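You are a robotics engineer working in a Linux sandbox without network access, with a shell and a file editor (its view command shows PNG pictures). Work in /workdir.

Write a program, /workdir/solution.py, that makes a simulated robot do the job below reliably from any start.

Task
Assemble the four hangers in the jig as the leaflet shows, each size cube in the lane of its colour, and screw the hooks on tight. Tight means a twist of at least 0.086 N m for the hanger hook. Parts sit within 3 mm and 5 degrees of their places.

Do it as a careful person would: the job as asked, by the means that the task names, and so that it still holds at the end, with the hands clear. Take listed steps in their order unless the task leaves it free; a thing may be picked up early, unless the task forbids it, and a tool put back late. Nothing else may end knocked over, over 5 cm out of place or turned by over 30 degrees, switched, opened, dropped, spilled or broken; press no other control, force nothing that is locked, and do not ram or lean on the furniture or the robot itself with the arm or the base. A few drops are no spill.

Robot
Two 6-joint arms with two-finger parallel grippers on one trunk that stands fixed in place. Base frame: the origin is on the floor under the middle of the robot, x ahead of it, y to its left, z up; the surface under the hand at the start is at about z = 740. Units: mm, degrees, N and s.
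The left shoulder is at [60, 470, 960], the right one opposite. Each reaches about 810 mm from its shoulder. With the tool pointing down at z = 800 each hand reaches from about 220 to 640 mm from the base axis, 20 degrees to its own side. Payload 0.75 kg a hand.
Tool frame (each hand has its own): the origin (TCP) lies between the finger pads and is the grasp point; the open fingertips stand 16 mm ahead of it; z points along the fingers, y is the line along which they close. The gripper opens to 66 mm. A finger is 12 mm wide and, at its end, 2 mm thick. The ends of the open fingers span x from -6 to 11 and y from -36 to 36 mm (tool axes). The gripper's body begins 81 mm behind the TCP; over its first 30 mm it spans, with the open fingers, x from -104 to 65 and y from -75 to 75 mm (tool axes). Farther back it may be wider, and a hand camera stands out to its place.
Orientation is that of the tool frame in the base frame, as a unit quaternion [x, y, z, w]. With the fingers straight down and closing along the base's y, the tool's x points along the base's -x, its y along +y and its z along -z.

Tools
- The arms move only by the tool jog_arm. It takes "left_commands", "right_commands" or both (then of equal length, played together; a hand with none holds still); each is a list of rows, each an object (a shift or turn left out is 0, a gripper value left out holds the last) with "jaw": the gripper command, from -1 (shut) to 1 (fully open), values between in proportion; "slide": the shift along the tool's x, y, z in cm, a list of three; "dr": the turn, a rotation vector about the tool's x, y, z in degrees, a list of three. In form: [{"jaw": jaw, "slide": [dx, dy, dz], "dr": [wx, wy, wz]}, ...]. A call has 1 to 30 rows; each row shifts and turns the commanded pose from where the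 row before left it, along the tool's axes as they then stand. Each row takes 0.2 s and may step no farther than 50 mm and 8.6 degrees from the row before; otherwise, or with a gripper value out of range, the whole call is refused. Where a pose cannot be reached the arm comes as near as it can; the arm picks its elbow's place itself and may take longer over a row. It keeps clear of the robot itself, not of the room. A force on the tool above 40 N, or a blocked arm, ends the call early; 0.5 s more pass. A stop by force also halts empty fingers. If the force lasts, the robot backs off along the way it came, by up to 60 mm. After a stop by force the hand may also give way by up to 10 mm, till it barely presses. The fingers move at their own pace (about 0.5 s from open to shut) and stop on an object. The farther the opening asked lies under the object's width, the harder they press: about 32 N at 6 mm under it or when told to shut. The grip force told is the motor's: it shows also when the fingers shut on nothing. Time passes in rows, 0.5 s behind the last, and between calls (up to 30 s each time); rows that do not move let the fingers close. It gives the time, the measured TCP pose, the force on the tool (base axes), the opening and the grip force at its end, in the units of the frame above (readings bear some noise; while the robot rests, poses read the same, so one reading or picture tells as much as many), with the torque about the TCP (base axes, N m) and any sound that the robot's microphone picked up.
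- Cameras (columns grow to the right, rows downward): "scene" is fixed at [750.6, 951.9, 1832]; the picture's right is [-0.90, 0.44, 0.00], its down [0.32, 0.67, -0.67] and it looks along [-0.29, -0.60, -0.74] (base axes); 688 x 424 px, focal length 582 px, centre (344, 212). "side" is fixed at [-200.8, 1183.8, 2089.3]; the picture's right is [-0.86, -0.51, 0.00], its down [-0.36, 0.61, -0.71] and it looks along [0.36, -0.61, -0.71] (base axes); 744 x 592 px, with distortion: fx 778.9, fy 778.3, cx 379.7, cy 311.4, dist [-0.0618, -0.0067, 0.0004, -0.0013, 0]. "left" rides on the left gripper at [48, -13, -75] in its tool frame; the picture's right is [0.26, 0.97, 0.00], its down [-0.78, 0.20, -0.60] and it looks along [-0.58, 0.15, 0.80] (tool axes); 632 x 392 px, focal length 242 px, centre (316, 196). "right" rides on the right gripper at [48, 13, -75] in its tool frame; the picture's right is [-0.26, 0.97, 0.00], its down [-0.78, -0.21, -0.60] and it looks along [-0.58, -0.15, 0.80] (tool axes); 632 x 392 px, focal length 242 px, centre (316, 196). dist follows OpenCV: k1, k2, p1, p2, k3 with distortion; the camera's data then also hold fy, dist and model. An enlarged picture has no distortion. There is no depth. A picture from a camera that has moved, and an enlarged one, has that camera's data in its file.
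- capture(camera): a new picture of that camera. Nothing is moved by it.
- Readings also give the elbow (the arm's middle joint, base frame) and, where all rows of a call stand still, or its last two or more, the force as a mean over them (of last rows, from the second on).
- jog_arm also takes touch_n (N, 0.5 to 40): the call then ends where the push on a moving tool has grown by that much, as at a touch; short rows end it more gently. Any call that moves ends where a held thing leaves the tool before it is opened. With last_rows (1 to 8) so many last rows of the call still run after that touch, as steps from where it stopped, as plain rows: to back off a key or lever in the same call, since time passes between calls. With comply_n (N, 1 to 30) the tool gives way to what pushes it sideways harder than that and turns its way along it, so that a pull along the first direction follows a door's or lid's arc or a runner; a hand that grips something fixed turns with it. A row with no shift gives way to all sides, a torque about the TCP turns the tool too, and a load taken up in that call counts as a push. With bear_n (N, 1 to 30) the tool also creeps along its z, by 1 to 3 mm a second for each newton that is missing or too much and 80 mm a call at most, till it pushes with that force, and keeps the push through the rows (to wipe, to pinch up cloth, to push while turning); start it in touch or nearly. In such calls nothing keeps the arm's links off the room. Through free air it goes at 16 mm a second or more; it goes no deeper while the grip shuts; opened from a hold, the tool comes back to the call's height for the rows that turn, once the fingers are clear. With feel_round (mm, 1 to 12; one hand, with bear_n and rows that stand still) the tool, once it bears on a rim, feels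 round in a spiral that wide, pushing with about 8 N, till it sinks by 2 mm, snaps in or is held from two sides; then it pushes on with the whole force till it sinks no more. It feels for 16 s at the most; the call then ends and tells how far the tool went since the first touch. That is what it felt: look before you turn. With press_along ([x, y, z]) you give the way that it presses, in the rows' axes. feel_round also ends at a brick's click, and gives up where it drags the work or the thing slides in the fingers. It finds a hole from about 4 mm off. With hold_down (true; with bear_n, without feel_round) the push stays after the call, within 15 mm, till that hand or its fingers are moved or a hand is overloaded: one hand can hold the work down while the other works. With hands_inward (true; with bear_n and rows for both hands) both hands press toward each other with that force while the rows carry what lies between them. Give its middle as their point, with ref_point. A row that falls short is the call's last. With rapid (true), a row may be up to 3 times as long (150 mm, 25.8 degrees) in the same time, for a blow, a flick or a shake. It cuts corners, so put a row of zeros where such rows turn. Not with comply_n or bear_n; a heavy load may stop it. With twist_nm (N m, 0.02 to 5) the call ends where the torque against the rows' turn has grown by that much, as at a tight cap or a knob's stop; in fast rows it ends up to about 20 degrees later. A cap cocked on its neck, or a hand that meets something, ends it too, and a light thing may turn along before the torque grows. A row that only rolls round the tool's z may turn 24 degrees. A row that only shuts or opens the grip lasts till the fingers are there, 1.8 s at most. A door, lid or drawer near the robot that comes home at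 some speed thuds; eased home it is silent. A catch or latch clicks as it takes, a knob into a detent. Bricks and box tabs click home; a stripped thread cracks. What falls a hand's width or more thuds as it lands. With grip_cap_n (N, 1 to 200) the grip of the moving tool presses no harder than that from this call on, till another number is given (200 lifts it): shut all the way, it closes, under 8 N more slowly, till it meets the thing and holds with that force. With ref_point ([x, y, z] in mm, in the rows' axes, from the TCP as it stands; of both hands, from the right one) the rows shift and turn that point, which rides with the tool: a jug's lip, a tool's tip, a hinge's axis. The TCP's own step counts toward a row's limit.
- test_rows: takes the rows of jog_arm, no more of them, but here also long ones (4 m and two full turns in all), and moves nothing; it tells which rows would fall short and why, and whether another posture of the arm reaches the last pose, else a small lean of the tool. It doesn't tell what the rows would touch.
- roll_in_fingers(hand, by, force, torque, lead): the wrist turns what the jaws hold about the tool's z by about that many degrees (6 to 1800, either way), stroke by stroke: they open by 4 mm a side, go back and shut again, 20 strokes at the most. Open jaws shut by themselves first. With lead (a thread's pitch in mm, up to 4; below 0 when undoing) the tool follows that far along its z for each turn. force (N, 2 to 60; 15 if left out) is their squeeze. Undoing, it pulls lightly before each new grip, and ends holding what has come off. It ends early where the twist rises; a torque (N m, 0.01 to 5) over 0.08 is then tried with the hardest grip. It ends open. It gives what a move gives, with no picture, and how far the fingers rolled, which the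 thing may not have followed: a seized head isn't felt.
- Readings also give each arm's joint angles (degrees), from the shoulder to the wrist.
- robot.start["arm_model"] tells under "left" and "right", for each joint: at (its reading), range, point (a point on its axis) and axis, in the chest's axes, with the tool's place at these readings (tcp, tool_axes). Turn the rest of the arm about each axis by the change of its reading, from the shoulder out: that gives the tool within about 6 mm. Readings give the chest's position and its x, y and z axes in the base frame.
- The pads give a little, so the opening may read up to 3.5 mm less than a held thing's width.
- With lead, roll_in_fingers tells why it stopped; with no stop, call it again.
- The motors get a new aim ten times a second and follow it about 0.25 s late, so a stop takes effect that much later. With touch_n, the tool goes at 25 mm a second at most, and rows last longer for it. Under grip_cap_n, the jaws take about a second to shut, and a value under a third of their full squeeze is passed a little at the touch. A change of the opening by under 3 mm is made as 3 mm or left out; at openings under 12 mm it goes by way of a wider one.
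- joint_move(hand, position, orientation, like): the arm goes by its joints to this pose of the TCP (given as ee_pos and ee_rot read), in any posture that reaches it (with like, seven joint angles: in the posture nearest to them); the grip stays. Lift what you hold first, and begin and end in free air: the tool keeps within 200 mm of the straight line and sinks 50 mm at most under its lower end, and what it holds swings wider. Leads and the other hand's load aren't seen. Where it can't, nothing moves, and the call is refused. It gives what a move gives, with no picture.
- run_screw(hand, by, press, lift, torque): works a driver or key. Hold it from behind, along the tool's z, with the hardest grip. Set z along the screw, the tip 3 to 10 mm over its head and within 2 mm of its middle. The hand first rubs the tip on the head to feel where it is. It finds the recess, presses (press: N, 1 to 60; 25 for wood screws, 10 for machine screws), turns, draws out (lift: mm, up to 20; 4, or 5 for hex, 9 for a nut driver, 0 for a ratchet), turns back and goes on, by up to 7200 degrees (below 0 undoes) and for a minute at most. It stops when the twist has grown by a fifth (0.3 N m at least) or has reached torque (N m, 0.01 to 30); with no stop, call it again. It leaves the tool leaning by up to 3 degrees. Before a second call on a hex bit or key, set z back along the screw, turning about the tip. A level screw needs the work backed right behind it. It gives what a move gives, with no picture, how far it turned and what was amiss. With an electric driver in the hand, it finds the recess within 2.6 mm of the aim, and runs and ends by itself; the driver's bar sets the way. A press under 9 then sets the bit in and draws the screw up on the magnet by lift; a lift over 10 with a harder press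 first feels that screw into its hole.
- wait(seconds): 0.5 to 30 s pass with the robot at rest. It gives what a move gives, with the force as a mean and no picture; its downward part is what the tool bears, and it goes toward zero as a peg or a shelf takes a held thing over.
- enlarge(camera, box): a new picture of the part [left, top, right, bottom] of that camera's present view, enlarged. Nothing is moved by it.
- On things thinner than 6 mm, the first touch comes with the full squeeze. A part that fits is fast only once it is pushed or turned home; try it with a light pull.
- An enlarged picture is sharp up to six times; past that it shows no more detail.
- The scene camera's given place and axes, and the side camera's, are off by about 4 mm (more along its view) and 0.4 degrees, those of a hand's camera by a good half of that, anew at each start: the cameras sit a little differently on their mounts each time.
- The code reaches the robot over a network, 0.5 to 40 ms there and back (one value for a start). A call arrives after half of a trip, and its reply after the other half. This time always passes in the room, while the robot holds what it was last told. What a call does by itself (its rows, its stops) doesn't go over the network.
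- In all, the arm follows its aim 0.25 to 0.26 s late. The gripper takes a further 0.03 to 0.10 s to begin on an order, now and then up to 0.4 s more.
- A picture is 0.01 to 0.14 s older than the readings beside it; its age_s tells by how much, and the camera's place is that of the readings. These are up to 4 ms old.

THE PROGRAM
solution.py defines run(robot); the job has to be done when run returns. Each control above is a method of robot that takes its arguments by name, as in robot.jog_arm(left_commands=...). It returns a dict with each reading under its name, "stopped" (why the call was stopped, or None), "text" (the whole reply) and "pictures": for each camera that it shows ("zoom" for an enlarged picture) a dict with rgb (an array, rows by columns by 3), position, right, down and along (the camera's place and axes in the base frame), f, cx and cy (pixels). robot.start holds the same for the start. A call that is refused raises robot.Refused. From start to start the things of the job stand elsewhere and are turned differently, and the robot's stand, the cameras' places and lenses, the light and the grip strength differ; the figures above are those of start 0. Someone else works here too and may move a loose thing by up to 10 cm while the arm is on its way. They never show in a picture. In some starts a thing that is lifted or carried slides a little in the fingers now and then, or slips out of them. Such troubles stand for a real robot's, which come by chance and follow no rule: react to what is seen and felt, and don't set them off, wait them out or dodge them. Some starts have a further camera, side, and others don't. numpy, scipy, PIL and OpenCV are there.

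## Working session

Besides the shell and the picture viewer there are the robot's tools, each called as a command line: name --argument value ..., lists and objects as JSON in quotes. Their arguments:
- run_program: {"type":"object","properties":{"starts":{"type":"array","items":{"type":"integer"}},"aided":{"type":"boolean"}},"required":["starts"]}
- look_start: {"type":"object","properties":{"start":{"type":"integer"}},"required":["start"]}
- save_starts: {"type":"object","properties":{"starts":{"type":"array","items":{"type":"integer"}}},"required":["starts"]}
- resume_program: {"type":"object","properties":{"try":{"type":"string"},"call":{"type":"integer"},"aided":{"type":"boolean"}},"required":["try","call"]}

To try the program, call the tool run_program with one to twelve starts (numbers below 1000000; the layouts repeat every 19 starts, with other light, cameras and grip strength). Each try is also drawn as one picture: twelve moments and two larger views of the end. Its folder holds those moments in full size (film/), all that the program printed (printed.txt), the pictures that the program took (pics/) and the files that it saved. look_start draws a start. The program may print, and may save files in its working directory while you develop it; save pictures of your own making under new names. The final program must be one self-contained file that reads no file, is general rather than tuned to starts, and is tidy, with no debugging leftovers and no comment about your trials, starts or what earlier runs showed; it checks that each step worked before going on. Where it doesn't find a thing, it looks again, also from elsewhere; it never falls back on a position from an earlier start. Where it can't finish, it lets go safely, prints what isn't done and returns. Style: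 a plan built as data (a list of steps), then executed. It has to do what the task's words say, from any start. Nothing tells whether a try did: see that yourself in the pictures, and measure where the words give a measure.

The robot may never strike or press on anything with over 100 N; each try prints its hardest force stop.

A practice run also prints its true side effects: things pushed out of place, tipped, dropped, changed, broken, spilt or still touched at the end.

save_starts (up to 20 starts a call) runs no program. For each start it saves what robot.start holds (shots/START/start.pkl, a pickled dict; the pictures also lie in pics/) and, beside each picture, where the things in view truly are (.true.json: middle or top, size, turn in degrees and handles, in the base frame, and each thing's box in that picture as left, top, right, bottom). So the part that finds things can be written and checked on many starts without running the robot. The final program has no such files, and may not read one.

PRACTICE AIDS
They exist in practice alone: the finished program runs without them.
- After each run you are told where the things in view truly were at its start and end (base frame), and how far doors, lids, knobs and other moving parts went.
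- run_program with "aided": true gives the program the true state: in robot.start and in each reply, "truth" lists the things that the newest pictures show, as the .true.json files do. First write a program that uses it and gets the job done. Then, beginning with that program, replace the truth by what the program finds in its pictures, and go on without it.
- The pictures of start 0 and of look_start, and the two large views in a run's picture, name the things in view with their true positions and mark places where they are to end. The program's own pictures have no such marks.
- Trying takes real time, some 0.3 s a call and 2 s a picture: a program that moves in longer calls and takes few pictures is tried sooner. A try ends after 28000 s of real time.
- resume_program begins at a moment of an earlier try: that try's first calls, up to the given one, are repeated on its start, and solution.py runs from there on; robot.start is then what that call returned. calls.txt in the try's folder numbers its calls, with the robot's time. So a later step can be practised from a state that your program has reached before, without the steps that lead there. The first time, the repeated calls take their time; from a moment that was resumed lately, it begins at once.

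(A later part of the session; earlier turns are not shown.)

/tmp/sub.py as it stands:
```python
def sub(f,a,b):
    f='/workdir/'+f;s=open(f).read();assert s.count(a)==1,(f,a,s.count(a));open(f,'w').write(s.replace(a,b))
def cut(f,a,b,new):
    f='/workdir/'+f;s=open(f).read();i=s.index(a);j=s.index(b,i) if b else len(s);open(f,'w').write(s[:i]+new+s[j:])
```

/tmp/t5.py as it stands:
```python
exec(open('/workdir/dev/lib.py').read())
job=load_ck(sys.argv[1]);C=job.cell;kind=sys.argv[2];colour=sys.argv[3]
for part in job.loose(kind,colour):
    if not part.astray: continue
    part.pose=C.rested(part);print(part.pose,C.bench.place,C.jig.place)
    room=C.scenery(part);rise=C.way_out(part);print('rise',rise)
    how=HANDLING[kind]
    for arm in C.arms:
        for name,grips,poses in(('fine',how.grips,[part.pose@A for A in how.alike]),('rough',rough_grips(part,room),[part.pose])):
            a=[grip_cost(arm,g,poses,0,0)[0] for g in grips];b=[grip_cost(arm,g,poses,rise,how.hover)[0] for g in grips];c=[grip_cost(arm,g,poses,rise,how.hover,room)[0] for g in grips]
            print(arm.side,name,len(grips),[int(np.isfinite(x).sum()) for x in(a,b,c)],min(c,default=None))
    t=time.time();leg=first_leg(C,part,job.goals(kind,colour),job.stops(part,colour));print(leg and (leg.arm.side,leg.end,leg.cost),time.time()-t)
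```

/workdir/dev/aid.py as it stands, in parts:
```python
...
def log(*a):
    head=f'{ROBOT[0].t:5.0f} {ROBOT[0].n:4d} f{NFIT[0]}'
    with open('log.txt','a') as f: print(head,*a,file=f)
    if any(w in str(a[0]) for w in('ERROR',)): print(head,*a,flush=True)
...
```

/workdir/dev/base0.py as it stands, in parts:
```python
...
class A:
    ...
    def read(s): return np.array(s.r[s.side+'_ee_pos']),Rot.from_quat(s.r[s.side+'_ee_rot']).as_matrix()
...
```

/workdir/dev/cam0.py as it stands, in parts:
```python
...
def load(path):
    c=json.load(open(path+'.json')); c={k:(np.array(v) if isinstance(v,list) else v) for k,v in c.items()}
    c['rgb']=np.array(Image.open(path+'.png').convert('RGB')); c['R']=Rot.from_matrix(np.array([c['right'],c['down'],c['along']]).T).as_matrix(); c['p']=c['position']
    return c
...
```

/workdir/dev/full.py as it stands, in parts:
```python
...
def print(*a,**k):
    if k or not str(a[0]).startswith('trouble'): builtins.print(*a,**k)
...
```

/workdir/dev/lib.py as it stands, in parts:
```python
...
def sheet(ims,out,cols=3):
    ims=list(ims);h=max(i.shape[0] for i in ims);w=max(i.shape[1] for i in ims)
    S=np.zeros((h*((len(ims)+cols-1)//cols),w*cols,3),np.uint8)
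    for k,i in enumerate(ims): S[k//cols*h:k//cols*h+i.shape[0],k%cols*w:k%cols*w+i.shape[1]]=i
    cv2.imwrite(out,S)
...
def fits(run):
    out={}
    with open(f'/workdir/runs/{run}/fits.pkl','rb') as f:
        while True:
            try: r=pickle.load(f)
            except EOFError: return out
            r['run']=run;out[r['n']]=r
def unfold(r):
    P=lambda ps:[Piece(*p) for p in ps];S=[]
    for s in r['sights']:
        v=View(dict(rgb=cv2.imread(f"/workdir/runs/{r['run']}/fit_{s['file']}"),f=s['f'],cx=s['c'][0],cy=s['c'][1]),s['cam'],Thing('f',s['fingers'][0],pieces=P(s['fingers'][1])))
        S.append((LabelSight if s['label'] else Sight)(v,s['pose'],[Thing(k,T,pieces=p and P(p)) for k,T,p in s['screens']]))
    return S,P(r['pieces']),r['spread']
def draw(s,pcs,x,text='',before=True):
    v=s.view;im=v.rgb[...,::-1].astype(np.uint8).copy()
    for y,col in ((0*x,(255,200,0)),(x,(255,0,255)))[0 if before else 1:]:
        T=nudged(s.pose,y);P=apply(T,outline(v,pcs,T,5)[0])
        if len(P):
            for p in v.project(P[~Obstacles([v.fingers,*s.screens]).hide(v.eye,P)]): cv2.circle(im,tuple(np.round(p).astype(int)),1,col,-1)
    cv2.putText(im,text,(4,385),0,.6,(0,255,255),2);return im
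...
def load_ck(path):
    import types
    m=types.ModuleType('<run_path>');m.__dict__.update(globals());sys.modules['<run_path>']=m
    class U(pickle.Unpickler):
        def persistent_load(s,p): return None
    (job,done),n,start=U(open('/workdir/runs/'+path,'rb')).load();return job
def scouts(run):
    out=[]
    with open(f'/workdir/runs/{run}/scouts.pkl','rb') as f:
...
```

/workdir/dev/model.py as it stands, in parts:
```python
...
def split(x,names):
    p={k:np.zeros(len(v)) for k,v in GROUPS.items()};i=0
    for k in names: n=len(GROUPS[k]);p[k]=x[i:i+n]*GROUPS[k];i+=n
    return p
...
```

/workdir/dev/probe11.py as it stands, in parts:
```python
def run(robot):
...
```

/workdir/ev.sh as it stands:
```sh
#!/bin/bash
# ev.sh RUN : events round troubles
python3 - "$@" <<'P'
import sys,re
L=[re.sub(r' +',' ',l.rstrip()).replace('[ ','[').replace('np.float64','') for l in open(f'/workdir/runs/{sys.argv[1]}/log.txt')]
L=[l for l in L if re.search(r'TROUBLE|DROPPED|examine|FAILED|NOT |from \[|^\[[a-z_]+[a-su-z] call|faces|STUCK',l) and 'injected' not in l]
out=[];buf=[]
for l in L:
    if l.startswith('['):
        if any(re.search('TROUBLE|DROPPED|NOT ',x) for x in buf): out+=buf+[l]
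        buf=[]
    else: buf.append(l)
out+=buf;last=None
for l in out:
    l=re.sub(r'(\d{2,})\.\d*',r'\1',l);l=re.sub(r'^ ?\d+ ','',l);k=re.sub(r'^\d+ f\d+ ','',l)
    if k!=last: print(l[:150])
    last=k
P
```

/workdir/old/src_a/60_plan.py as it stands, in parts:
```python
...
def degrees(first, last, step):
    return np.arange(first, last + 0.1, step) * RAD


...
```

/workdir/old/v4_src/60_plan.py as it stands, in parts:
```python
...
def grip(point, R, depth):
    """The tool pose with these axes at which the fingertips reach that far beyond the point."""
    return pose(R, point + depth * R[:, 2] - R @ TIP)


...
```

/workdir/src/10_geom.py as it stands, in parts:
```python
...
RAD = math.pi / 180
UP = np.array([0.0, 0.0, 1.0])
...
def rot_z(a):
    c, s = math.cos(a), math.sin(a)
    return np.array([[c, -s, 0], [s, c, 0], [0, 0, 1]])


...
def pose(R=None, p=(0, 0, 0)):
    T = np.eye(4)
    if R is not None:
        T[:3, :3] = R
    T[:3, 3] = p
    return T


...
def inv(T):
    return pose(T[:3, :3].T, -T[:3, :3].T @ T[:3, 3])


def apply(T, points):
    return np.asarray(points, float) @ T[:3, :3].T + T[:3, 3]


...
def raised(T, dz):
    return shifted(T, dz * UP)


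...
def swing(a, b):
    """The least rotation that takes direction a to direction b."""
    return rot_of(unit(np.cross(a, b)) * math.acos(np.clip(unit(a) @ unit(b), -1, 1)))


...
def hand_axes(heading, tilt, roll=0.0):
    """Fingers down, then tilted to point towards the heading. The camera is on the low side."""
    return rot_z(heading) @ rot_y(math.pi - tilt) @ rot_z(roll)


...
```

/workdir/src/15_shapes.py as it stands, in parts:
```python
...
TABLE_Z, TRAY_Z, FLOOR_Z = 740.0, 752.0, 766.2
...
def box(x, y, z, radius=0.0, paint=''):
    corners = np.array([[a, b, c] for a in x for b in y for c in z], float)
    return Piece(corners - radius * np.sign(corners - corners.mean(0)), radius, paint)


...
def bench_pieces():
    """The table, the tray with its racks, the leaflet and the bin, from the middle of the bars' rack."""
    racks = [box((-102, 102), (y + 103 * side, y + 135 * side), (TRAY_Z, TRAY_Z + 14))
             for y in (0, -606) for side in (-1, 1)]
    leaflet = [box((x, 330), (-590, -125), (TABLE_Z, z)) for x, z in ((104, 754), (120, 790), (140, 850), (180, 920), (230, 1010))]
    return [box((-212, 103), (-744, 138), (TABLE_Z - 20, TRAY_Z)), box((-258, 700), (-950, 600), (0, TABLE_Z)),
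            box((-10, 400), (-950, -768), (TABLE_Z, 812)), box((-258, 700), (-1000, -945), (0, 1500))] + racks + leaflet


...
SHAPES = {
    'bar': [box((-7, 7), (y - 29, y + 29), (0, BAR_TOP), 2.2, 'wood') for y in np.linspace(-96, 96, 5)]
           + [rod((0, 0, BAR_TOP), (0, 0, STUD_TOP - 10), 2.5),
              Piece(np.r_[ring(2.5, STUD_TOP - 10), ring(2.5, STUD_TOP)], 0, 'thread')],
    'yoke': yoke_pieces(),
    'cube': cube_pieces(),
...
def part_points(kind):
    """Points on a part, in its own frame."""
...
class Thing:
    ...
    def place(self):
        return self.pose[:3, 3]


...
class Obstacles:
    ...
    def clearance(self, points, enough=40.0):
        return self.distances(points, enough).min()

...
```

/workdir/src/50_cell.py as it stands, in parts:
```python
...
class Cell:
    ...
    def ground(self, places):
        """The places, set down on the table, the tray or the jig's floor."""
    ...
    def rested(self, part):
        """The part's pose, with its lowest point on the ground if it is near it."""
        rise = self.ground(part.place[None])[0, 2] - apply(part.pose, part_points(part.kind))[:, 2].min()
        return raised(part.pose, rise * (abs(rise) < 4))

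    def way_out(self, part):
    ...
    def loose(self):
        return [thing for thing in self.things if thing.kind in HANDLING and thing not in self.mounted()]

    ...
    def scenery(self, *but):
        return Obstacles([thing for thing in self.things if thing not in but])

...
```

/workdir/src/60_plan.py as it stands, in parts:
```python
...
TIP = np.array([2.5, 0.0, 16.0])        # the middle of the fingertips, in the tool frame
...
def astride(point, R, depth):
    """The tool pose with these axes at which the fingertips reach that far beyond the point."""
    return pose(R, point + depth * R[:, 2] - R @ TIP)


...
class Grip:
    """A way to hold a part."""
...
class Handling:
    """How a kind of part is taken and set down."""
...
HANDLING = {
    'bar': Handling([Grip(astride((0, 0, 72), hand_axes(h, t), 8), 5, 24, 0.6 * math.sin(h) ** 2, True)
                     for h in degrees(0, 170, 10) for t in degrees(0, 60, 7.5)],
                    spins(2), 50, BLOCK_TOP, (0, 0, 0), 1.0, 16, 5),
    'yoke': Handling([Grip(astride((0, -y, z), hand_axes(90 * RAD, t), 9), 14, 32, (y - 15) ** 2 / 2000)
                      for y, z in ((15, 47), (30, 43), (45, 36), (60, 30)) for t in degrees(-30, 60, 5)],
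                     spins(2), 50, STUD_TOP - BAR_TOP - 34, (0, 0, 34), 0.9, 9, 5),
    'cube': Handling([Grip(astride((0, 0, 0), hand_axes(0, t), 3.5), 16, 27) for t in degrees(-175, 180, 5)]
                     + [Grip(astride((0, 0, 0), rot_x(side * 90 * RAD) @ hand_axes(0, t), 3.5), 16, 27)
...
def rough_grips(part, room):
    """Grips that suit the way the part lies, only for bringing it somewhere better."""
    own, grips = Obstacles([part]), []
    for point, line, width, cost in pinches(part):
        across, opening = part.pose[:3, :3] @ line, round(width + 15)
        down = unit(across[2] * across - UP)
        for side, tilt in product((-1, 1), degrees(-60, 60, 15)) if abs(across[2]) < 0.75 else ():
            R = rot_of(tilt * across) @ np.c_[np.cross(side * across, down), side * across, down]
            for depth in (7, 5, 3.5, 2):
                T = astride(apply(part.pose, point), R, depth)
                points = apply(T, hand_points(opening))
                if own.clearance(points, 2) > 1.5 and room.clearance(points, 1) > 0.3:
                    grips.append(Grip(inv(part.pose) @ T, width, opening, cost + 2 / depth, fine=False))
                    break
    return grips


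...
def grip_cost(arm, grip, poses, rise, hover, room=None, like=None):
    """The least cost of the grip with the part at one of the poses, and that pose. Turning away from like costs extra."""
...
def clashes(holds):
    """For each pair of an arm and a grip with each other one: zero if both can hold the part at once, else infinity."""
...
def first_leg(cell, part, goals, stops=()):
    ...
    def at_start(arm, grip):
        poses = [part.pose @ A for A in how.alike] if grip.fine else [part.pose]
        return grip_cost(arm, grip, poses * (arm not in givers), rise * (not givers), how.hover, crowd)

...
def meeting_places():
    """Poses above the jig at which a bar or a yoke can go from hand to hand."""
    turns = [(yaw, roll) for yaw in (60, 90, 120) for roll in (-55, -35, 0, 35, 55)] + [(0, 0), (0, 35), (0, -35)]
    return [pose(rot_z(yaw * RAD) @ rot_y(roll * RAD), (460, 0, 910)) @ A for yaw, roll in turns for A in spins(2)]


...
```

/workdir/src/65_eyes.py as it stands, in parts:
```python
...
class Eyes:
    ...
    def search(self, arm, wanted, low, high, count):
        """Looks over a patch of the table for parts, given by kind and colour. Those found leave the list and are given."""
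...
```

View /tmp/s.png

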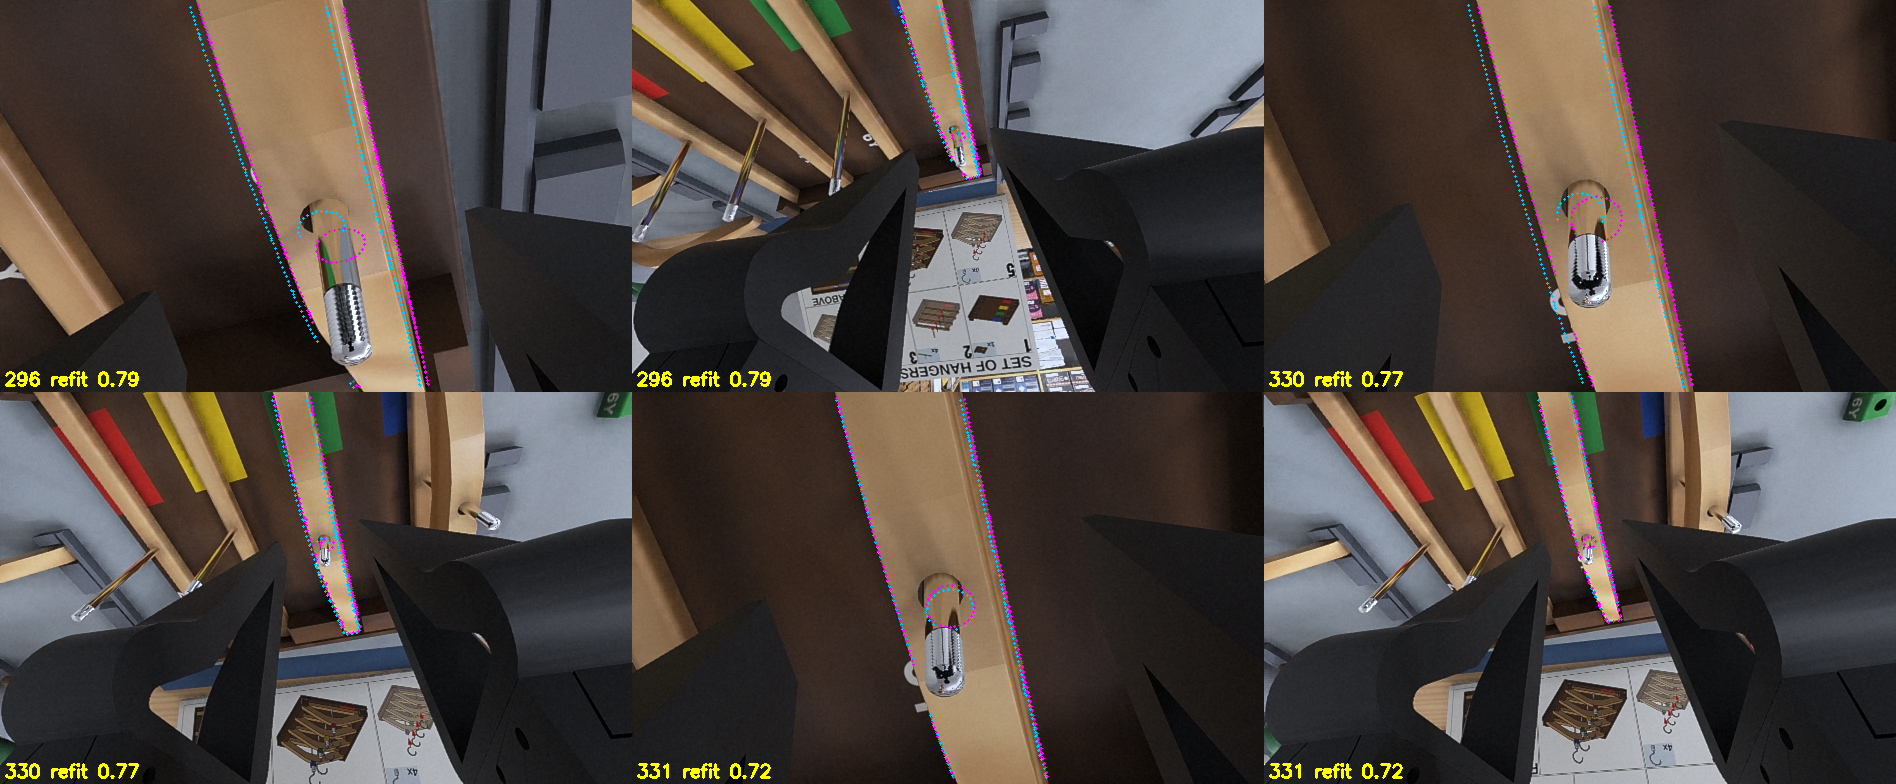

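```bash
cd /workdir; cat src/35_find.py | sed -n 1,176p
```

```text
# ---------------------------------------------------------------- finding things in pictures

def spot_jig(view):
    """The jig's rough pose, from its row of colour patches; None if fewer than three show."""
    spots = [(LANES[colour], middle) for colour in COLOURS for middle, area in blobs(view, colour, FLOOR_Z)
             if 1200 < area < 4500]
    best = []
    for (lane_a, a), (lane_b, b) in product(spots, spots):
        if lane_b > lane_a and 0.8 < np.linalg.norm(b - a) / (lane_b - lane_a) < 1.25:
            row = sorted({lane: p for lane, p in spots
                          if np.linalg.norm(a + (b - a) * (lane - lane_a) / (lane_b - lane_a) - p) < 15}.items())
            best = max(best, row, key=len)
    if len(best) < 3:
        return None
    across = best[-1][1] - best[0][1]
    R = rot_z(math.atan2(across[1], across[0]))
    return pose(R, np.mean([p - R @ (lane, 60, 0) for lane, p in best], axis=0))


def match_jig(view, T):
    """Of the poses round T, the one at which the jig's patches show best, whatever stands on them."""
    spots, scores = area((-120, -120), (121, 121), 4), []
    turns = [T @ pose(rot_z(angle)) for angle in degrees(-30, 30, 3)]
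    for turned in turns:
        total = 0
        for colour, (aside, along) in product(COLOURS, product((-27, -16, 16, 27), (24, 36, 60, 84, 96))):
            pixels = np.clip(view.project(spots + apply(turned, (LANES[colour] + aside, along, 0))), 0, view.size - 1).astype(int)
            inside = abs(aside) < 21 and 30 < along < 90
            total = total + ramp(view.tint(colour)[pixels[:, 1], pixels[:, 0]], 0.1, 0.3) * (1 if inside else -0.7)
        scores.append(total)
    turn, spot = divmod(int(np.argmax(scores)), len(spots))
    return shifted(turns[turn], spots[spot])


class LabelSight(Sight):
    """A sight of the jig in which the middles of its white labels count."""

    def middle(self, T, label):
        for half in ((12, 16), (8.5, 13), (8.5, 13)):
            spots = label + np.stack(np.meshgrid(*[np.arange(-h, h + 0.1, 0.4) for h in half], [0]), -1)[:, :, 0]
            pixels = self.view.project(apply(T, spots))
            rgb = sample(self.view.rgb, pixels)
            white = np.maximum(rgb[..., 2] - 1.15 * np.percentile(rgb[..., 2], 45) - 3, 0) * (spots[..., 0] > -127.5)
            label = (spots * white[..., None]).sum((0, 1)) / white.sum() if white.sum() > 1 else label
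        extent = np.sqrt(((spots - label) ** 2 * white[..., None]).sum((0, 1)) / max(white.sum(), 1))
        whole = (self.view.shows(pixels, 1).all() and 2.8 < extent[0] < 4.3 and 4.6 < extent[1] < 6.2
                 and (rgb[..., 0] < 0.55 * np.median(rgb[..., 0])).mean() < 0.003)
        return label if whole else None

    def evidence(self, pieces, x, doubt):
        T = nudged(self.pose, x)
        pairs = [(label, seen) for label in LABELS if (seen := self.middle(T, label)) is not None] * 8
        labels, seen = np.reshape(pairs, (-1, 2, 3)).transpose(1, 0, 2)
        J = slopes(lambda y: self.view.project(apply(nudged(self.pose, y), labels)).ravel(), x)
        found = (self.view.project(apply(T, seen)) - self.view.project(apply(T, labels))).ravel() + J @ x
        return J, np.outer(found, np.ones(STEPS)), np.full((len(J), STEPS), 1 / STEPS), np.full(len(J), 0.6)


def measure_empty_jig(view):
    """The pose of the empty jig and the fit that gave it, in a view whose own pose may be some degrees off."""
    T = spot_jig(view)
    if T is None:
        return None
    for kinds, spread in (((Sight,), (6, 6, 12, 4, 4, 3)), ((Sight, LabelSight), (3, 3, 4, 2, 2, 1))):
        blocks = [Thing('jig', T, pieces=SHAPES['jig'][1:])]
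        fit = track([kind(view, T, blocks) for kind in kinds], PATCHES, spread)
        T = nudged(T, fit.nudge)
    return (T, fit) if fit.agreeing > 50 and fit.share > 0.5 else None


def skeleton(corners, spacing):
    """Points along a line through the corners, and its direction at each."""
    corners = np.array(corners, float)
    found = [(a + share * (b - a), unit(b - a)) for a, b in zip(corners, corners[1:])
             for count in [max(1, round(np.linalg.norm(b - a) / spacing))] for share in (np.arange(count) + 0.5) / count]
    return np.array(found).transpose(1, 0, 2)


# The middle line of a part, how far beside it the ground shows, points just within and past its ends, and a point on its axis.
ENDS = [(0, y, 10) for y in (-116, 116, -134, 134)]
SKELETONS = {
    'bar': (skeleton([(0, -110, 6), (0, 110, 6)], 20), 15, ENDS, 6),
    'yoke': (skeleton([(0, -110, 12), (0, -30, 43), (0, 30, 43), (0, 110, 12)], 20), 19, ENDS, 43),
    'hook': (skeleton([piece.corners[0] for piece in SHAPES['hook'][2:]] + [SHAPES['hook'][-1].corners[1]], 10), 7, [], 17),
}


def presence(view, kind, points):
    """How much the picture looks like that kind of part at the points; below zero where they are not in sight."""
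    def make():
        if kind == 'hook':
            grey = shades(view.blurred(0.6))[..., 0]
            found = ramp(cv2.morphologyEx(grey, cv2.MORPH_GRADIENT, np.ones((3, 3))), 0.1, 0.45)
        else:
            found = likeness(view.blurred(0.8), 'wood')
        found = cv2.GaussianBlur(found, (0, 0), 0.8)
        for piece in view.fingers.pieces:
            cv2.fillConvexPoly(found, cv2.convexHull(view.project(apply(view.fingers.pose, piece.corners)).astype(np.int32)), -1)
        found[[0, -1]] = found[:, [0, -1]] = -1
        return found

    pixels = np.clip(view.project(points) + 0.5, 0, view.size - 1).astype(int)
    return view.layer((kind == 'hook', 'presence'), make)[pixels[..., 1], pixels[..., 0]]


def scan(views, kind, places):
    """Poses at which the pictures may show a part of that kind standing on one of the places, the likeliest first."""
    (line, directions), beside, ends, height = SKELETONS[kind]
    spots = places[:, None] + np.r_[[height * UP], ring(1.6 * beside, height, 8)]
    places = places[np.any([(found[:, 0] > 0.3) & (found[:, 1:].mean(1) < 0.7)
                            for found in (presence(view, kind, spots) for view in views)], axis=0)]
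    yaws, scores = degrees(0, 345, 15) if kind == 'hook' else degrees(-90, 85, 5), []
    for R in map(rot_z, yaws):
        points = places[:, None] + np.r_[line, np.reshape(ends, (-1, 3))] @ R.T
        middles = points[:, :len(line)]
        total, count = np.full(points.shape[:2], 0.06), np.full(points.shape[:2], 0.2)
        for view in views:
            aside = beside * unit(np.cross(directions @ R.T, middles - view.eye))
            value, left, right = (presence(view, kind, where) for where in (points, middles + aside, middles - aside))
            seen = value >= 0
            seen[:, :len(line)] &= np.minimum(left, right) >= 0
            total += seen * np.c_[value[:, :len(line)] * (1 - np.maximum(left, right)), value[:, len(line):][:, :2],
                                  1 - value[:, len(line) + 2:]]
            count += seen
        along, at_ends = np.split(total / count, [len(line)], axis=1)
        scores.append(along.mean(1) * ramp(at_ends, 0.2, 0.55).prod(1))
    best, turn = np.max(scores, axis=0), np.argmax(scores, axis=0)
    while best.max(initial=0) > (0.36 if kind == 'hook' else 0.5):
        index = best.argmax()
        yield flat_pose(places[index], yaws[turn[index]])
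        best[np.linalg.norm(places - places[index], axis=1) < 12] = 0


@lru_cache(None)
def face_pattern(text, ink):
    """The middle of a cube's face, at four pixels a millimetre: its label, or its hole if there is no text."""
    pattern = np.zeros((54, 54), np.float32)
    for glyph, (left, right) in zip(text, ((2, 24), (26, 52))):
        drawn = cv2.putText(np.zeros((80, 80), np.uint8), glyph, (10, 65), cv2.FONT_HERSHEY_SIMPLEX, 2, 255, 8)
        x, y, width, height = cv2.boundingRect(drawn)
        pattern[13:42, left:right] = cv2.resize(drawn[y:y + height, x:x + width], (right - left, 29), interpolation=cv2.INTER_AREA)
    return cv2.GaussianBlur(ink * (pattern if text else cv2.circle(pattern, (27, 27), 13, 255, -1)), (0, 0), 1.2)


def face_score(view, T, colour):
    """How well the picture shows the holes of a cube at this pose, and its labels upright."""
    faces = ([(A, face_pattern(SIZES[colour], -1 if colour == 'yellow' else 1), np.min) for A in spins(4)]
             + [(pose(rot_y(side * 90 * RAD)), face_pattern('', -1), np.max) for side in (-1, 1)])
    marks = np.stack(np.meshgrid([8], np.linspace(-8, 8, 65), np.linspace(8, -8, 65)), -1)[:, 0].transpose(1, 0, 2)
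    score = 0.0
    for A, pattern, channel in faces:
        points = apply(T @ A, marks)
        facing, pixels = unit(view.eye - points[32, 32]) @ (T @ A)[:3, 0], view.project(points)
        if (facing > 0.25 and view.shows(pixels, 1).all()
                and not Obstacles([view.fingers]).hide(view.eye, points[8::24, 8::24].reshape(-1, 3)).any()):
            rgb = sample(view.rgb, pixels)
            score += facing * cv2.matchTemplate(rgb.max(2) if colour == 'yellow' else channel(rgb, axis=2), pattern, cv2.TM_CCOEFF_NORMED).max()
    return score


def way_up(views, T, colour):
    """Of the poses that give a cube the same outline as T, the one that its faces show; in doubt T itself."""
    ways = [np.eye(4), pose(rot_x(math.pi))] + [A @ pose(rot_x(90 * RAD)) for A in spins(4)]
    return T @ max(ways, key=lambda A: sum(face_score(view, T @ A, colour) for view in views) + 0.06 * (A is ways[0]))


def measure_cube(view, colour, place, screens):
    """The pose of the cube that stands near the place, in plain view; or None."""
    if Obstacles([view.fingers]).hide(view.eye, place + ring(14, 0, 8)).any():
        return None
    starts = [flat_pose(place, yaw) for yaw in degrees(0, 60, 30)]
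    fits = [(T, track([Sight(view, T, screens)], cube_pieces(colour)[:1], (4, 4, 1.5, 0.3, 0.3, 12), 24)) for T in starts]
    T, fit = max(fits, key=lambda pair: pair[1].agreeing)
    return way_up([view], nudged(T, fit.nudge), colour) if fit.agreeing > 12 and fit.share > 0.45 else None
```

```bash
cd /workdir; cat > /tmp/t8.py <<'P'
exec(open('/workdir/dev/lib.py').read())
ims=[]
for run,ns in(('042_start95',(516,531,532)),('042_start97',(302,317,318)),('042_start111',(516,531,532))):
    F=fits(run)
    for n in ns:
        r=F[n];S,pcs,sp=unfold(r);ims.append(draw(S[0],pcs,r['nudge'],f"{run[9:]} {n} {r['share']:.2f}",False))
sheet([cv2.resize(i,None,fx=.7,fy=.7) for i in ims],'/tmp/s.png',3)
P
python3 /tmp/t8.py
```

```text
(no output)
```

View /tmp/s.png

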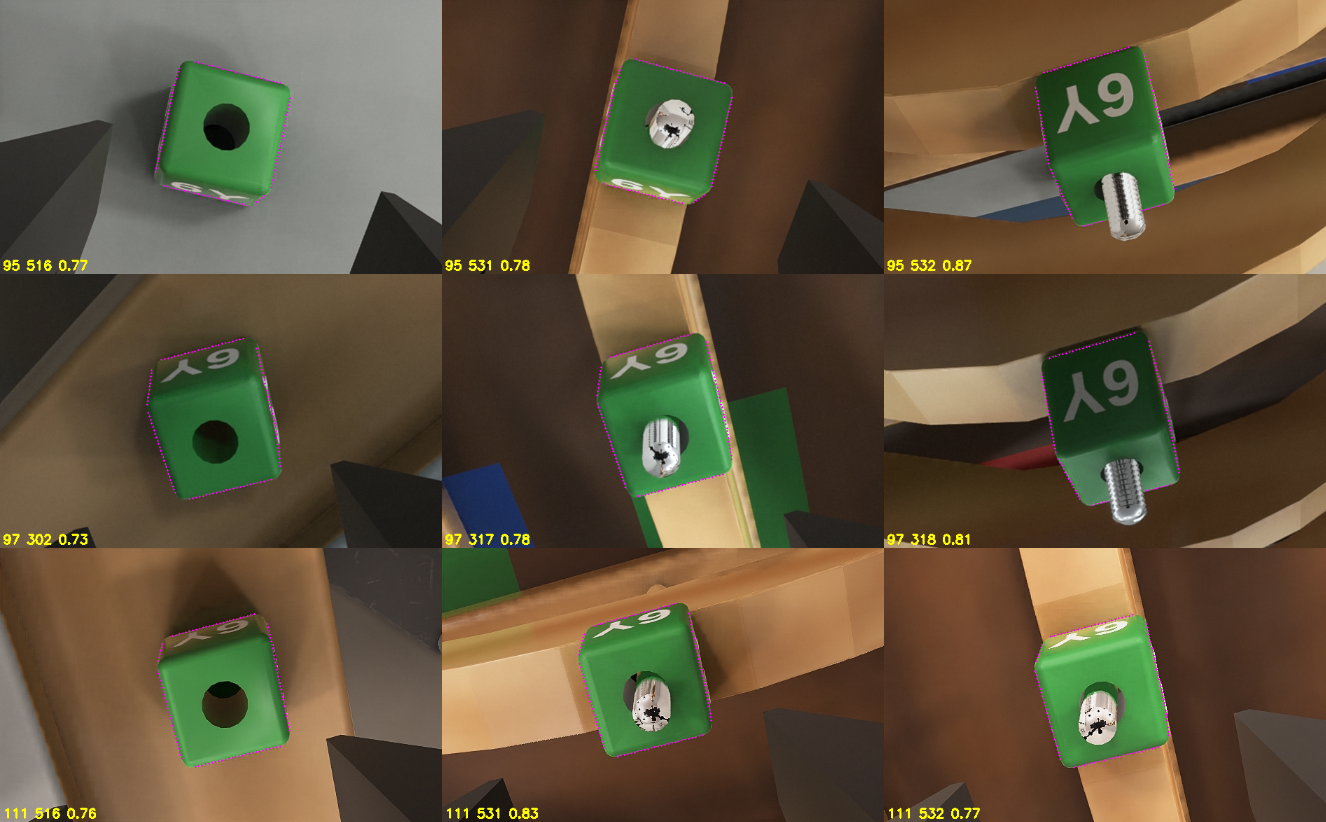

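```bash
cd /workdir; python3 - <<'P'
import glob,re
for f in sorted(glob.glob('runs/0[34]*/log.txt')):
    if f.split('/')[1][:3] not in('032','036','042'): continue
    L=[re.sub(r' +',' ',l.rstrip()).replace('[ ','[') for l in open(f)]
    inj=False;leg=''
    for i,l in enumerate(L):
        if ' from [' in l: leg=re.sub(r'(\d{2,})\.\d*',r'\1',l);inj=False
        if 'DROPPED' in l: inj=True
        if 'TROUBLE' in l and re.search('left the tool|has slid',l) and not inj:
            ex=next((re.sub(r'(\d{2,})\.\d*',r'\1',x) for x in L[i:i+90] if 'examine' in x),'') if 'left the' in l else ''
            h=next((x for x in L[i::-1] if ' hold ' in x),'')
            print(f.split('/')[1][:12],l.split()[1],'OUT' if 'left the' in l else 'slid',' '.join(leg.split()[3:10]),'|',' '.join(ex.split()[4:11]) if ex else ' '.join(h.split()[5:8]))
P
```

```text
032_start0 441 OUT cube red: left from [381 469 748] | [-0.75 0.78 1.04]
032_start0 796 OUT hook yellow: right from [357 -223 752] | [-0.06 0.36 -0.17]
032_start9 306 OUT bar blue: left from [381 183 752] | [-0.03 1.92 -1.12]
036_start1 497 OUT cube red: left from [339 363 760 | [0.34 0.02 0.31]
036_start12 461 slid cube yellow: left from [234 321 748] | [-6.39 1.59 -0.4
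036_start12 480 slid cube yellow: left from [234 322 748] | [-6.52 1.62 -0.44]
036_start14 345 OUT yoke green: right from [501 -419 752] | [0.3 0.31 -0.41]
042_start100 580 slid yoke green: right from [373 -5.09 787] | [-0.31 7.46 -11.2
042_start100 612 slid yoke green: right from [370 -5.29 790] | [1.09 1.47 -7.86]
042_start100 646 slid yoke green: right from [380 -4.61 791] | [0.23 1.42 -16.29]
042_start111 627 slid yoke red: right from [368 -108 785] | [0.29 4.63 -9.34]
042_start95 172 slid bar green: left from [489 285 752] | [3.29 -1.73 -25.05]
042_start95 439 slid yoke green: right from [489 -40 784] | [1.51 6.36 -14.29]
```

```bash
cd /workdir; python3 - <<'P'
exec(open('/tmp/sub.py').read())
sub('src/15_shapes.py',"""    leaflet = [box((x, 330), (-590, -125), (TABLE_Z, z)) for x, z in ((104, 754), (120, 790), (140, 850), (180, 920), (230, 1010))]""",
"""    leaflet = [box((118 + 0.5 * rise, 330), (-590, -125), (TABLE_Z, TABLE_Z + rise + 27)) for rise in range(0, 270, 27)]""")
sub('src/60_plan.py',"room.clearance(points, 1) > 0.3:","room.clearance(points, 1) > 0.7:")
sub('src/60_plan.py',"degrees(-60, 60, 15)) if abs","degrees(-60, 60, 10 if part.kind == 'cube' else 15)) if abs")
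sub('src/50_cell.py','''        """The part's pose, with its lowest point on the ground if it is near it."""
        rise = self.ground(part.place[None])[0, 2] - apply(part.pose, part_points(part.kind))[:, 2].min()
        return raised(part.pose, rise * (abs(rise) < 4))
''','''        """The part's pose, with its lowest point on the ground if it is near it; a cube's with a face flat on it."""
        T, up = part.pose, max(np.r_[part.pose[:3, :3].T, -part.pose[:3, :3].T], key=lambda axis: axis[2])
        if part.kind == 'cube' and up[2] > math.cos(8 * RAD):
            T = pose(swing(up, UP) @ T[:3, :3], part.place)
        rise = self.ground(part.place[None])[0, 2] - apply(T, part_points(part.kind))[:, 2].min()
        return raised(T, rise) if abs(rise) < 4 else part.pose
''')
s=open('dev/lib.py').read()
s=s.replace("(job,done),n,start=U(open('/workdir/runs/'+path,'rb')).load();return job","(job,done),n,start=U(open('/workdir/runs/'+path,'rb')).load()\n    if job.cell.bench: job.cell.bench.pieces=SHAPES['bench']\n    return job")
open('dev/lib.py','w').write(s)
P
python3 /tmp/t5.py 042_start100/ck_cube_red_t1.pkl cube red | tail -5;python3 /tmp/t5.py 042_start95/ck_bar_red_t2.pkl bar red; python3 /tmp/t5.py 042_start97/ck_yoke_blue_t2.pkl yoke blue; ./ev.sh 042_start95 | head -24; cat src/36_strays.py | head -5
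```

```text
left fine 90 [0, 0, 0] inf
left rough 44 [4, 4, 4] 1.1699386015135185
right fine 90 [0, 0, 0] inf
right rough 44 [0, 0, 0] inf
('left', 'ground', np.float64(5.006116080212276)) 3.833179235458374
[[ -0.    -0.12   0.99 591.09]
 [  0.05   0.99   0.12  64.17]
 [ -1.     0.05   0.   764.66]
 [  0.     0.     0.     1.  ]] [517.83 286.03   0.  ] [453.88 -37.27 766.2 ]
rise 100
left fine 162 [0, 0, 0] inf
left rough 21 [5, 5, 3] 0.9481765882189094
right fine 162 [0, 0, 0] inf
right rough 21 [0, 0, 0] inf
('left', 'air', np.float64(5.507181785362648)) 7.491432189941406
[[   0.04    0.64   -0.76  628.69]
 [  -0.02    0.77    0.64 -290.94]
 [   1.     -0.      0.04  758.28]
 [   0.      0.      0.      1.  ]] [523.48 280.16   0.  ] [482.23 -56.92 766.2 ]
rise 100
left fine 76 [0, 0, 0] inf
left rough 10 [0, 0, 0] inf
right fine 76 [0, 0, 0] inf
right rough 10 [9, 9, 7] 0.5589968660726023
None 2.4975390434265137
63 f71 bar blue: left from [599 286 752] to [558 -32 766 ] place tilt 45 45 cost 2.39
78 f77 DROPPED bar [581 31 831]
105 f99 examine bar [591 64 765] [0.99 0.12 0. ] 0.8 559
105 f99 TROUBLE the bar slipped out of the fingers
112 f103 bar blue: left from [544 286 752] to [558 -32 766 ] place tilt 45 45 cost 2.39
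[bar_blue call 159 t 252 cpu 28]
159 f124 bar green: left from [489 285 752] to [488 -35 766 ] place tilt 30 30 cost 2.14
172 f130 TROUBLE the bar has slid in the fingers
188 f139 bar green: left from [489 283 752 ] to [488 -35 766 ] place tilt 30 30 cost 2.14
[bar_green call 239 t 345 cpu 36]
284 f181 TROUBLE no grip takes the bar to its place
322 f205 FAILED bar_red
322 f205 yoke blue: right from [547 -320 752] to [558 -32 778 ] place tilt 40 40 cost 2.05
[yoke_blue call 387 t 547 cpu 96]
387 f239 yoke green: right from [602 -319 752] to [488 -35 778 ] place tilt 20 20 cost 1.58
426 f255 yoke green: right from [489 -40 784] to [488 -35 778 ] place tilt 19 20 cost 1.58
439 f261 TROUBLE the yoke has slid in the fingers
458 f270 yoke green: right from [487 -48 788] to [488 -35 778 ] place tilt 19 20 cost 1.58
516 f308 STUCK
[yoke_green call 586 t 734 cpu 121]
586 f350 yoke yellow: right from [436 -319 752] to [419 -39 778 ] place tilt 0 0 cost 1.5
600 f356 DROPPED yoke [458 -215 886]
625 f373 examine yoke [457 -247 774] [-0. -0.17 0.99] 0.82 617
625 f373 TROUBLE the yoke slipped out of the fingers


# ---------------------------------------------------------------- finding parts that lie anyhow

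def cores(kind, colour):
```

```bash
cd /workdir; cat > /tmp/t6.py <<'P'
exec(open('/workdir/dev/lib.py').read())
job=load_ck('042_start97/ck_yoke_blue_t2.pkl');C=job.cell
part=[p for p in job.loose('yoke','blue') if p.astray][0];part.pose=C.rested(part);room=C.scenery(part);arm=C.right
print([(t.kind,t.place.round()) for t in C.loose() if t.kind=='yoke'])
fine=[(a,g) for a in C.arms for g in HANDLING['yoke'].grips]
for g in rough_grips(part,room):
    c=grip_cost(arm,g,[part.pose],100,50,room)[0]
    if c<np.inf:
        cl=clashes([(arm,g)]+fine)[0,1:]
        ok=[];both=0
        for T in meeting_places():
            if grip_cost(arm,g,[T],0,50,room)[0]<np.inf:
                ok.append(T);both+=sum(grip_cost(a,h,[T],0,50,room)[0]<np.inf for (a,h),k in zip(fine,cl) if k==0)
        print(round(c,2),g.pose[:3,2],apply(g.pose,TIP),'free fine',(cl==0).sum(),'meet',len(ok),both)
P
python3 /tmp/t6.py
```

```text
[('yoke', array([ 629., -291.,  758.]))]
0.77 [-0.97  0.25  0.05] [ -1.93 -21.    43.67] free fine 0 meet 5 0
0.74 [-1. -0. -0.] [ -5.   -21.52  43.57] free fine 0 meet 5 0
0.56 [-0.97  0.25  0.05] [ -3.38 -20.62  43.74] free fine 0 meet 5 0
0.86 [-1. -0. -0.] [ -5.   -21.52  43.57] free fine 0 meet 6 0
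1.89 [-0.86  0.5  -0.09] [-3.01 23.26 43.25] free fine 0 meet 5 0
2.39 [-0.7   0.7  -0.13] [-2.45 23.96 43.12] free fine 0 meet 6 0
1.77 [-0.86  0.5  -0.09] [-3.01 23.26 43.25] free fine 0 meet 4 0
```

```bash
cd /workdir; python3 - <<'P'
exec(open('/tmp/sub.py').read())
sub('src/60_plan.py',"""    'yoke': Handling([Grip(astride((0, -y, z), hand_axes(90 * RAD, t), 9), 14, 32, (y - 15) ** 2 / 2000)
                      for y, z in ((15, 47), (30, 43), (45, 36), (60, 30)) for t in degrees(-30, 60, 5)],""",
"""    'yoke': Handling([Grip(astride((0, -y, z), hand_axes(90 * RAD, t), 9), 14, 32, (y - 15) ** 2 / 2000)
                      for y, z in ((15, 47), (30, 43), (45, 36), (60, 30)) for t in degrees(-30, 60, 5)]
                     + [Grip(A @ astride((0, -90, 15), hand_axes(90 * RAD, t), 8), 14, 32, 3, fine=False)
                        for A in spins(2) for t in degrees(0, 60, 15)],""")
sub('src/60_plan.py',"""                    grips.append(Grip(inv(part.pose) @ T, width, opening, cost + 2 / depth, fine=False))
""","""                    flip = pose(rot_z(math.pi * (part.kind == 'yoke' and point[1] < 0)))      # to the end that fine grips leave free
                    grips.append(Grip(flip @ inv(part.pose) @ T, width, opening, cost + 2 / depth, fine=False))
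""")
sub('src/60_plan.py',"""        poses = [part.pose @ A for A in how.alike] if grip.fine else [part.pose]
        return grip_cost(arm, grip, poses * (arm not in givers), rise * (not givers), how.hover, crowd)""",
"""        poses = [part.pose @ A for A in how.alike if arm not in givers]
        return grip_cost(arm, grip, poses, rise * (not givers), how.hover, crowd)""")
P
python3 /tmp/t5.py 042_start97/ck_yoke_blue_t2.pkl yoke blue | tail -1; python3 /tmp/t6.py
```

```text
('right', 'air', np.float64(9.393978658966011)) 3.007796287536621
[('yoke', array([ 629., -291.,  758.]))]
1.89 [-0.86  0.5  -0.09] [-3.01 23.26 43.25] free fine 5 meet 5 3
2.39 [-0.7   0.7  -0.13] [-2.45 23.96 43.12] free fine 5 meet 6 3
1.77 [-0.86  0.5  -0.09] [-3.01 23.26 43.25] free fine 5 meet 4 0
```

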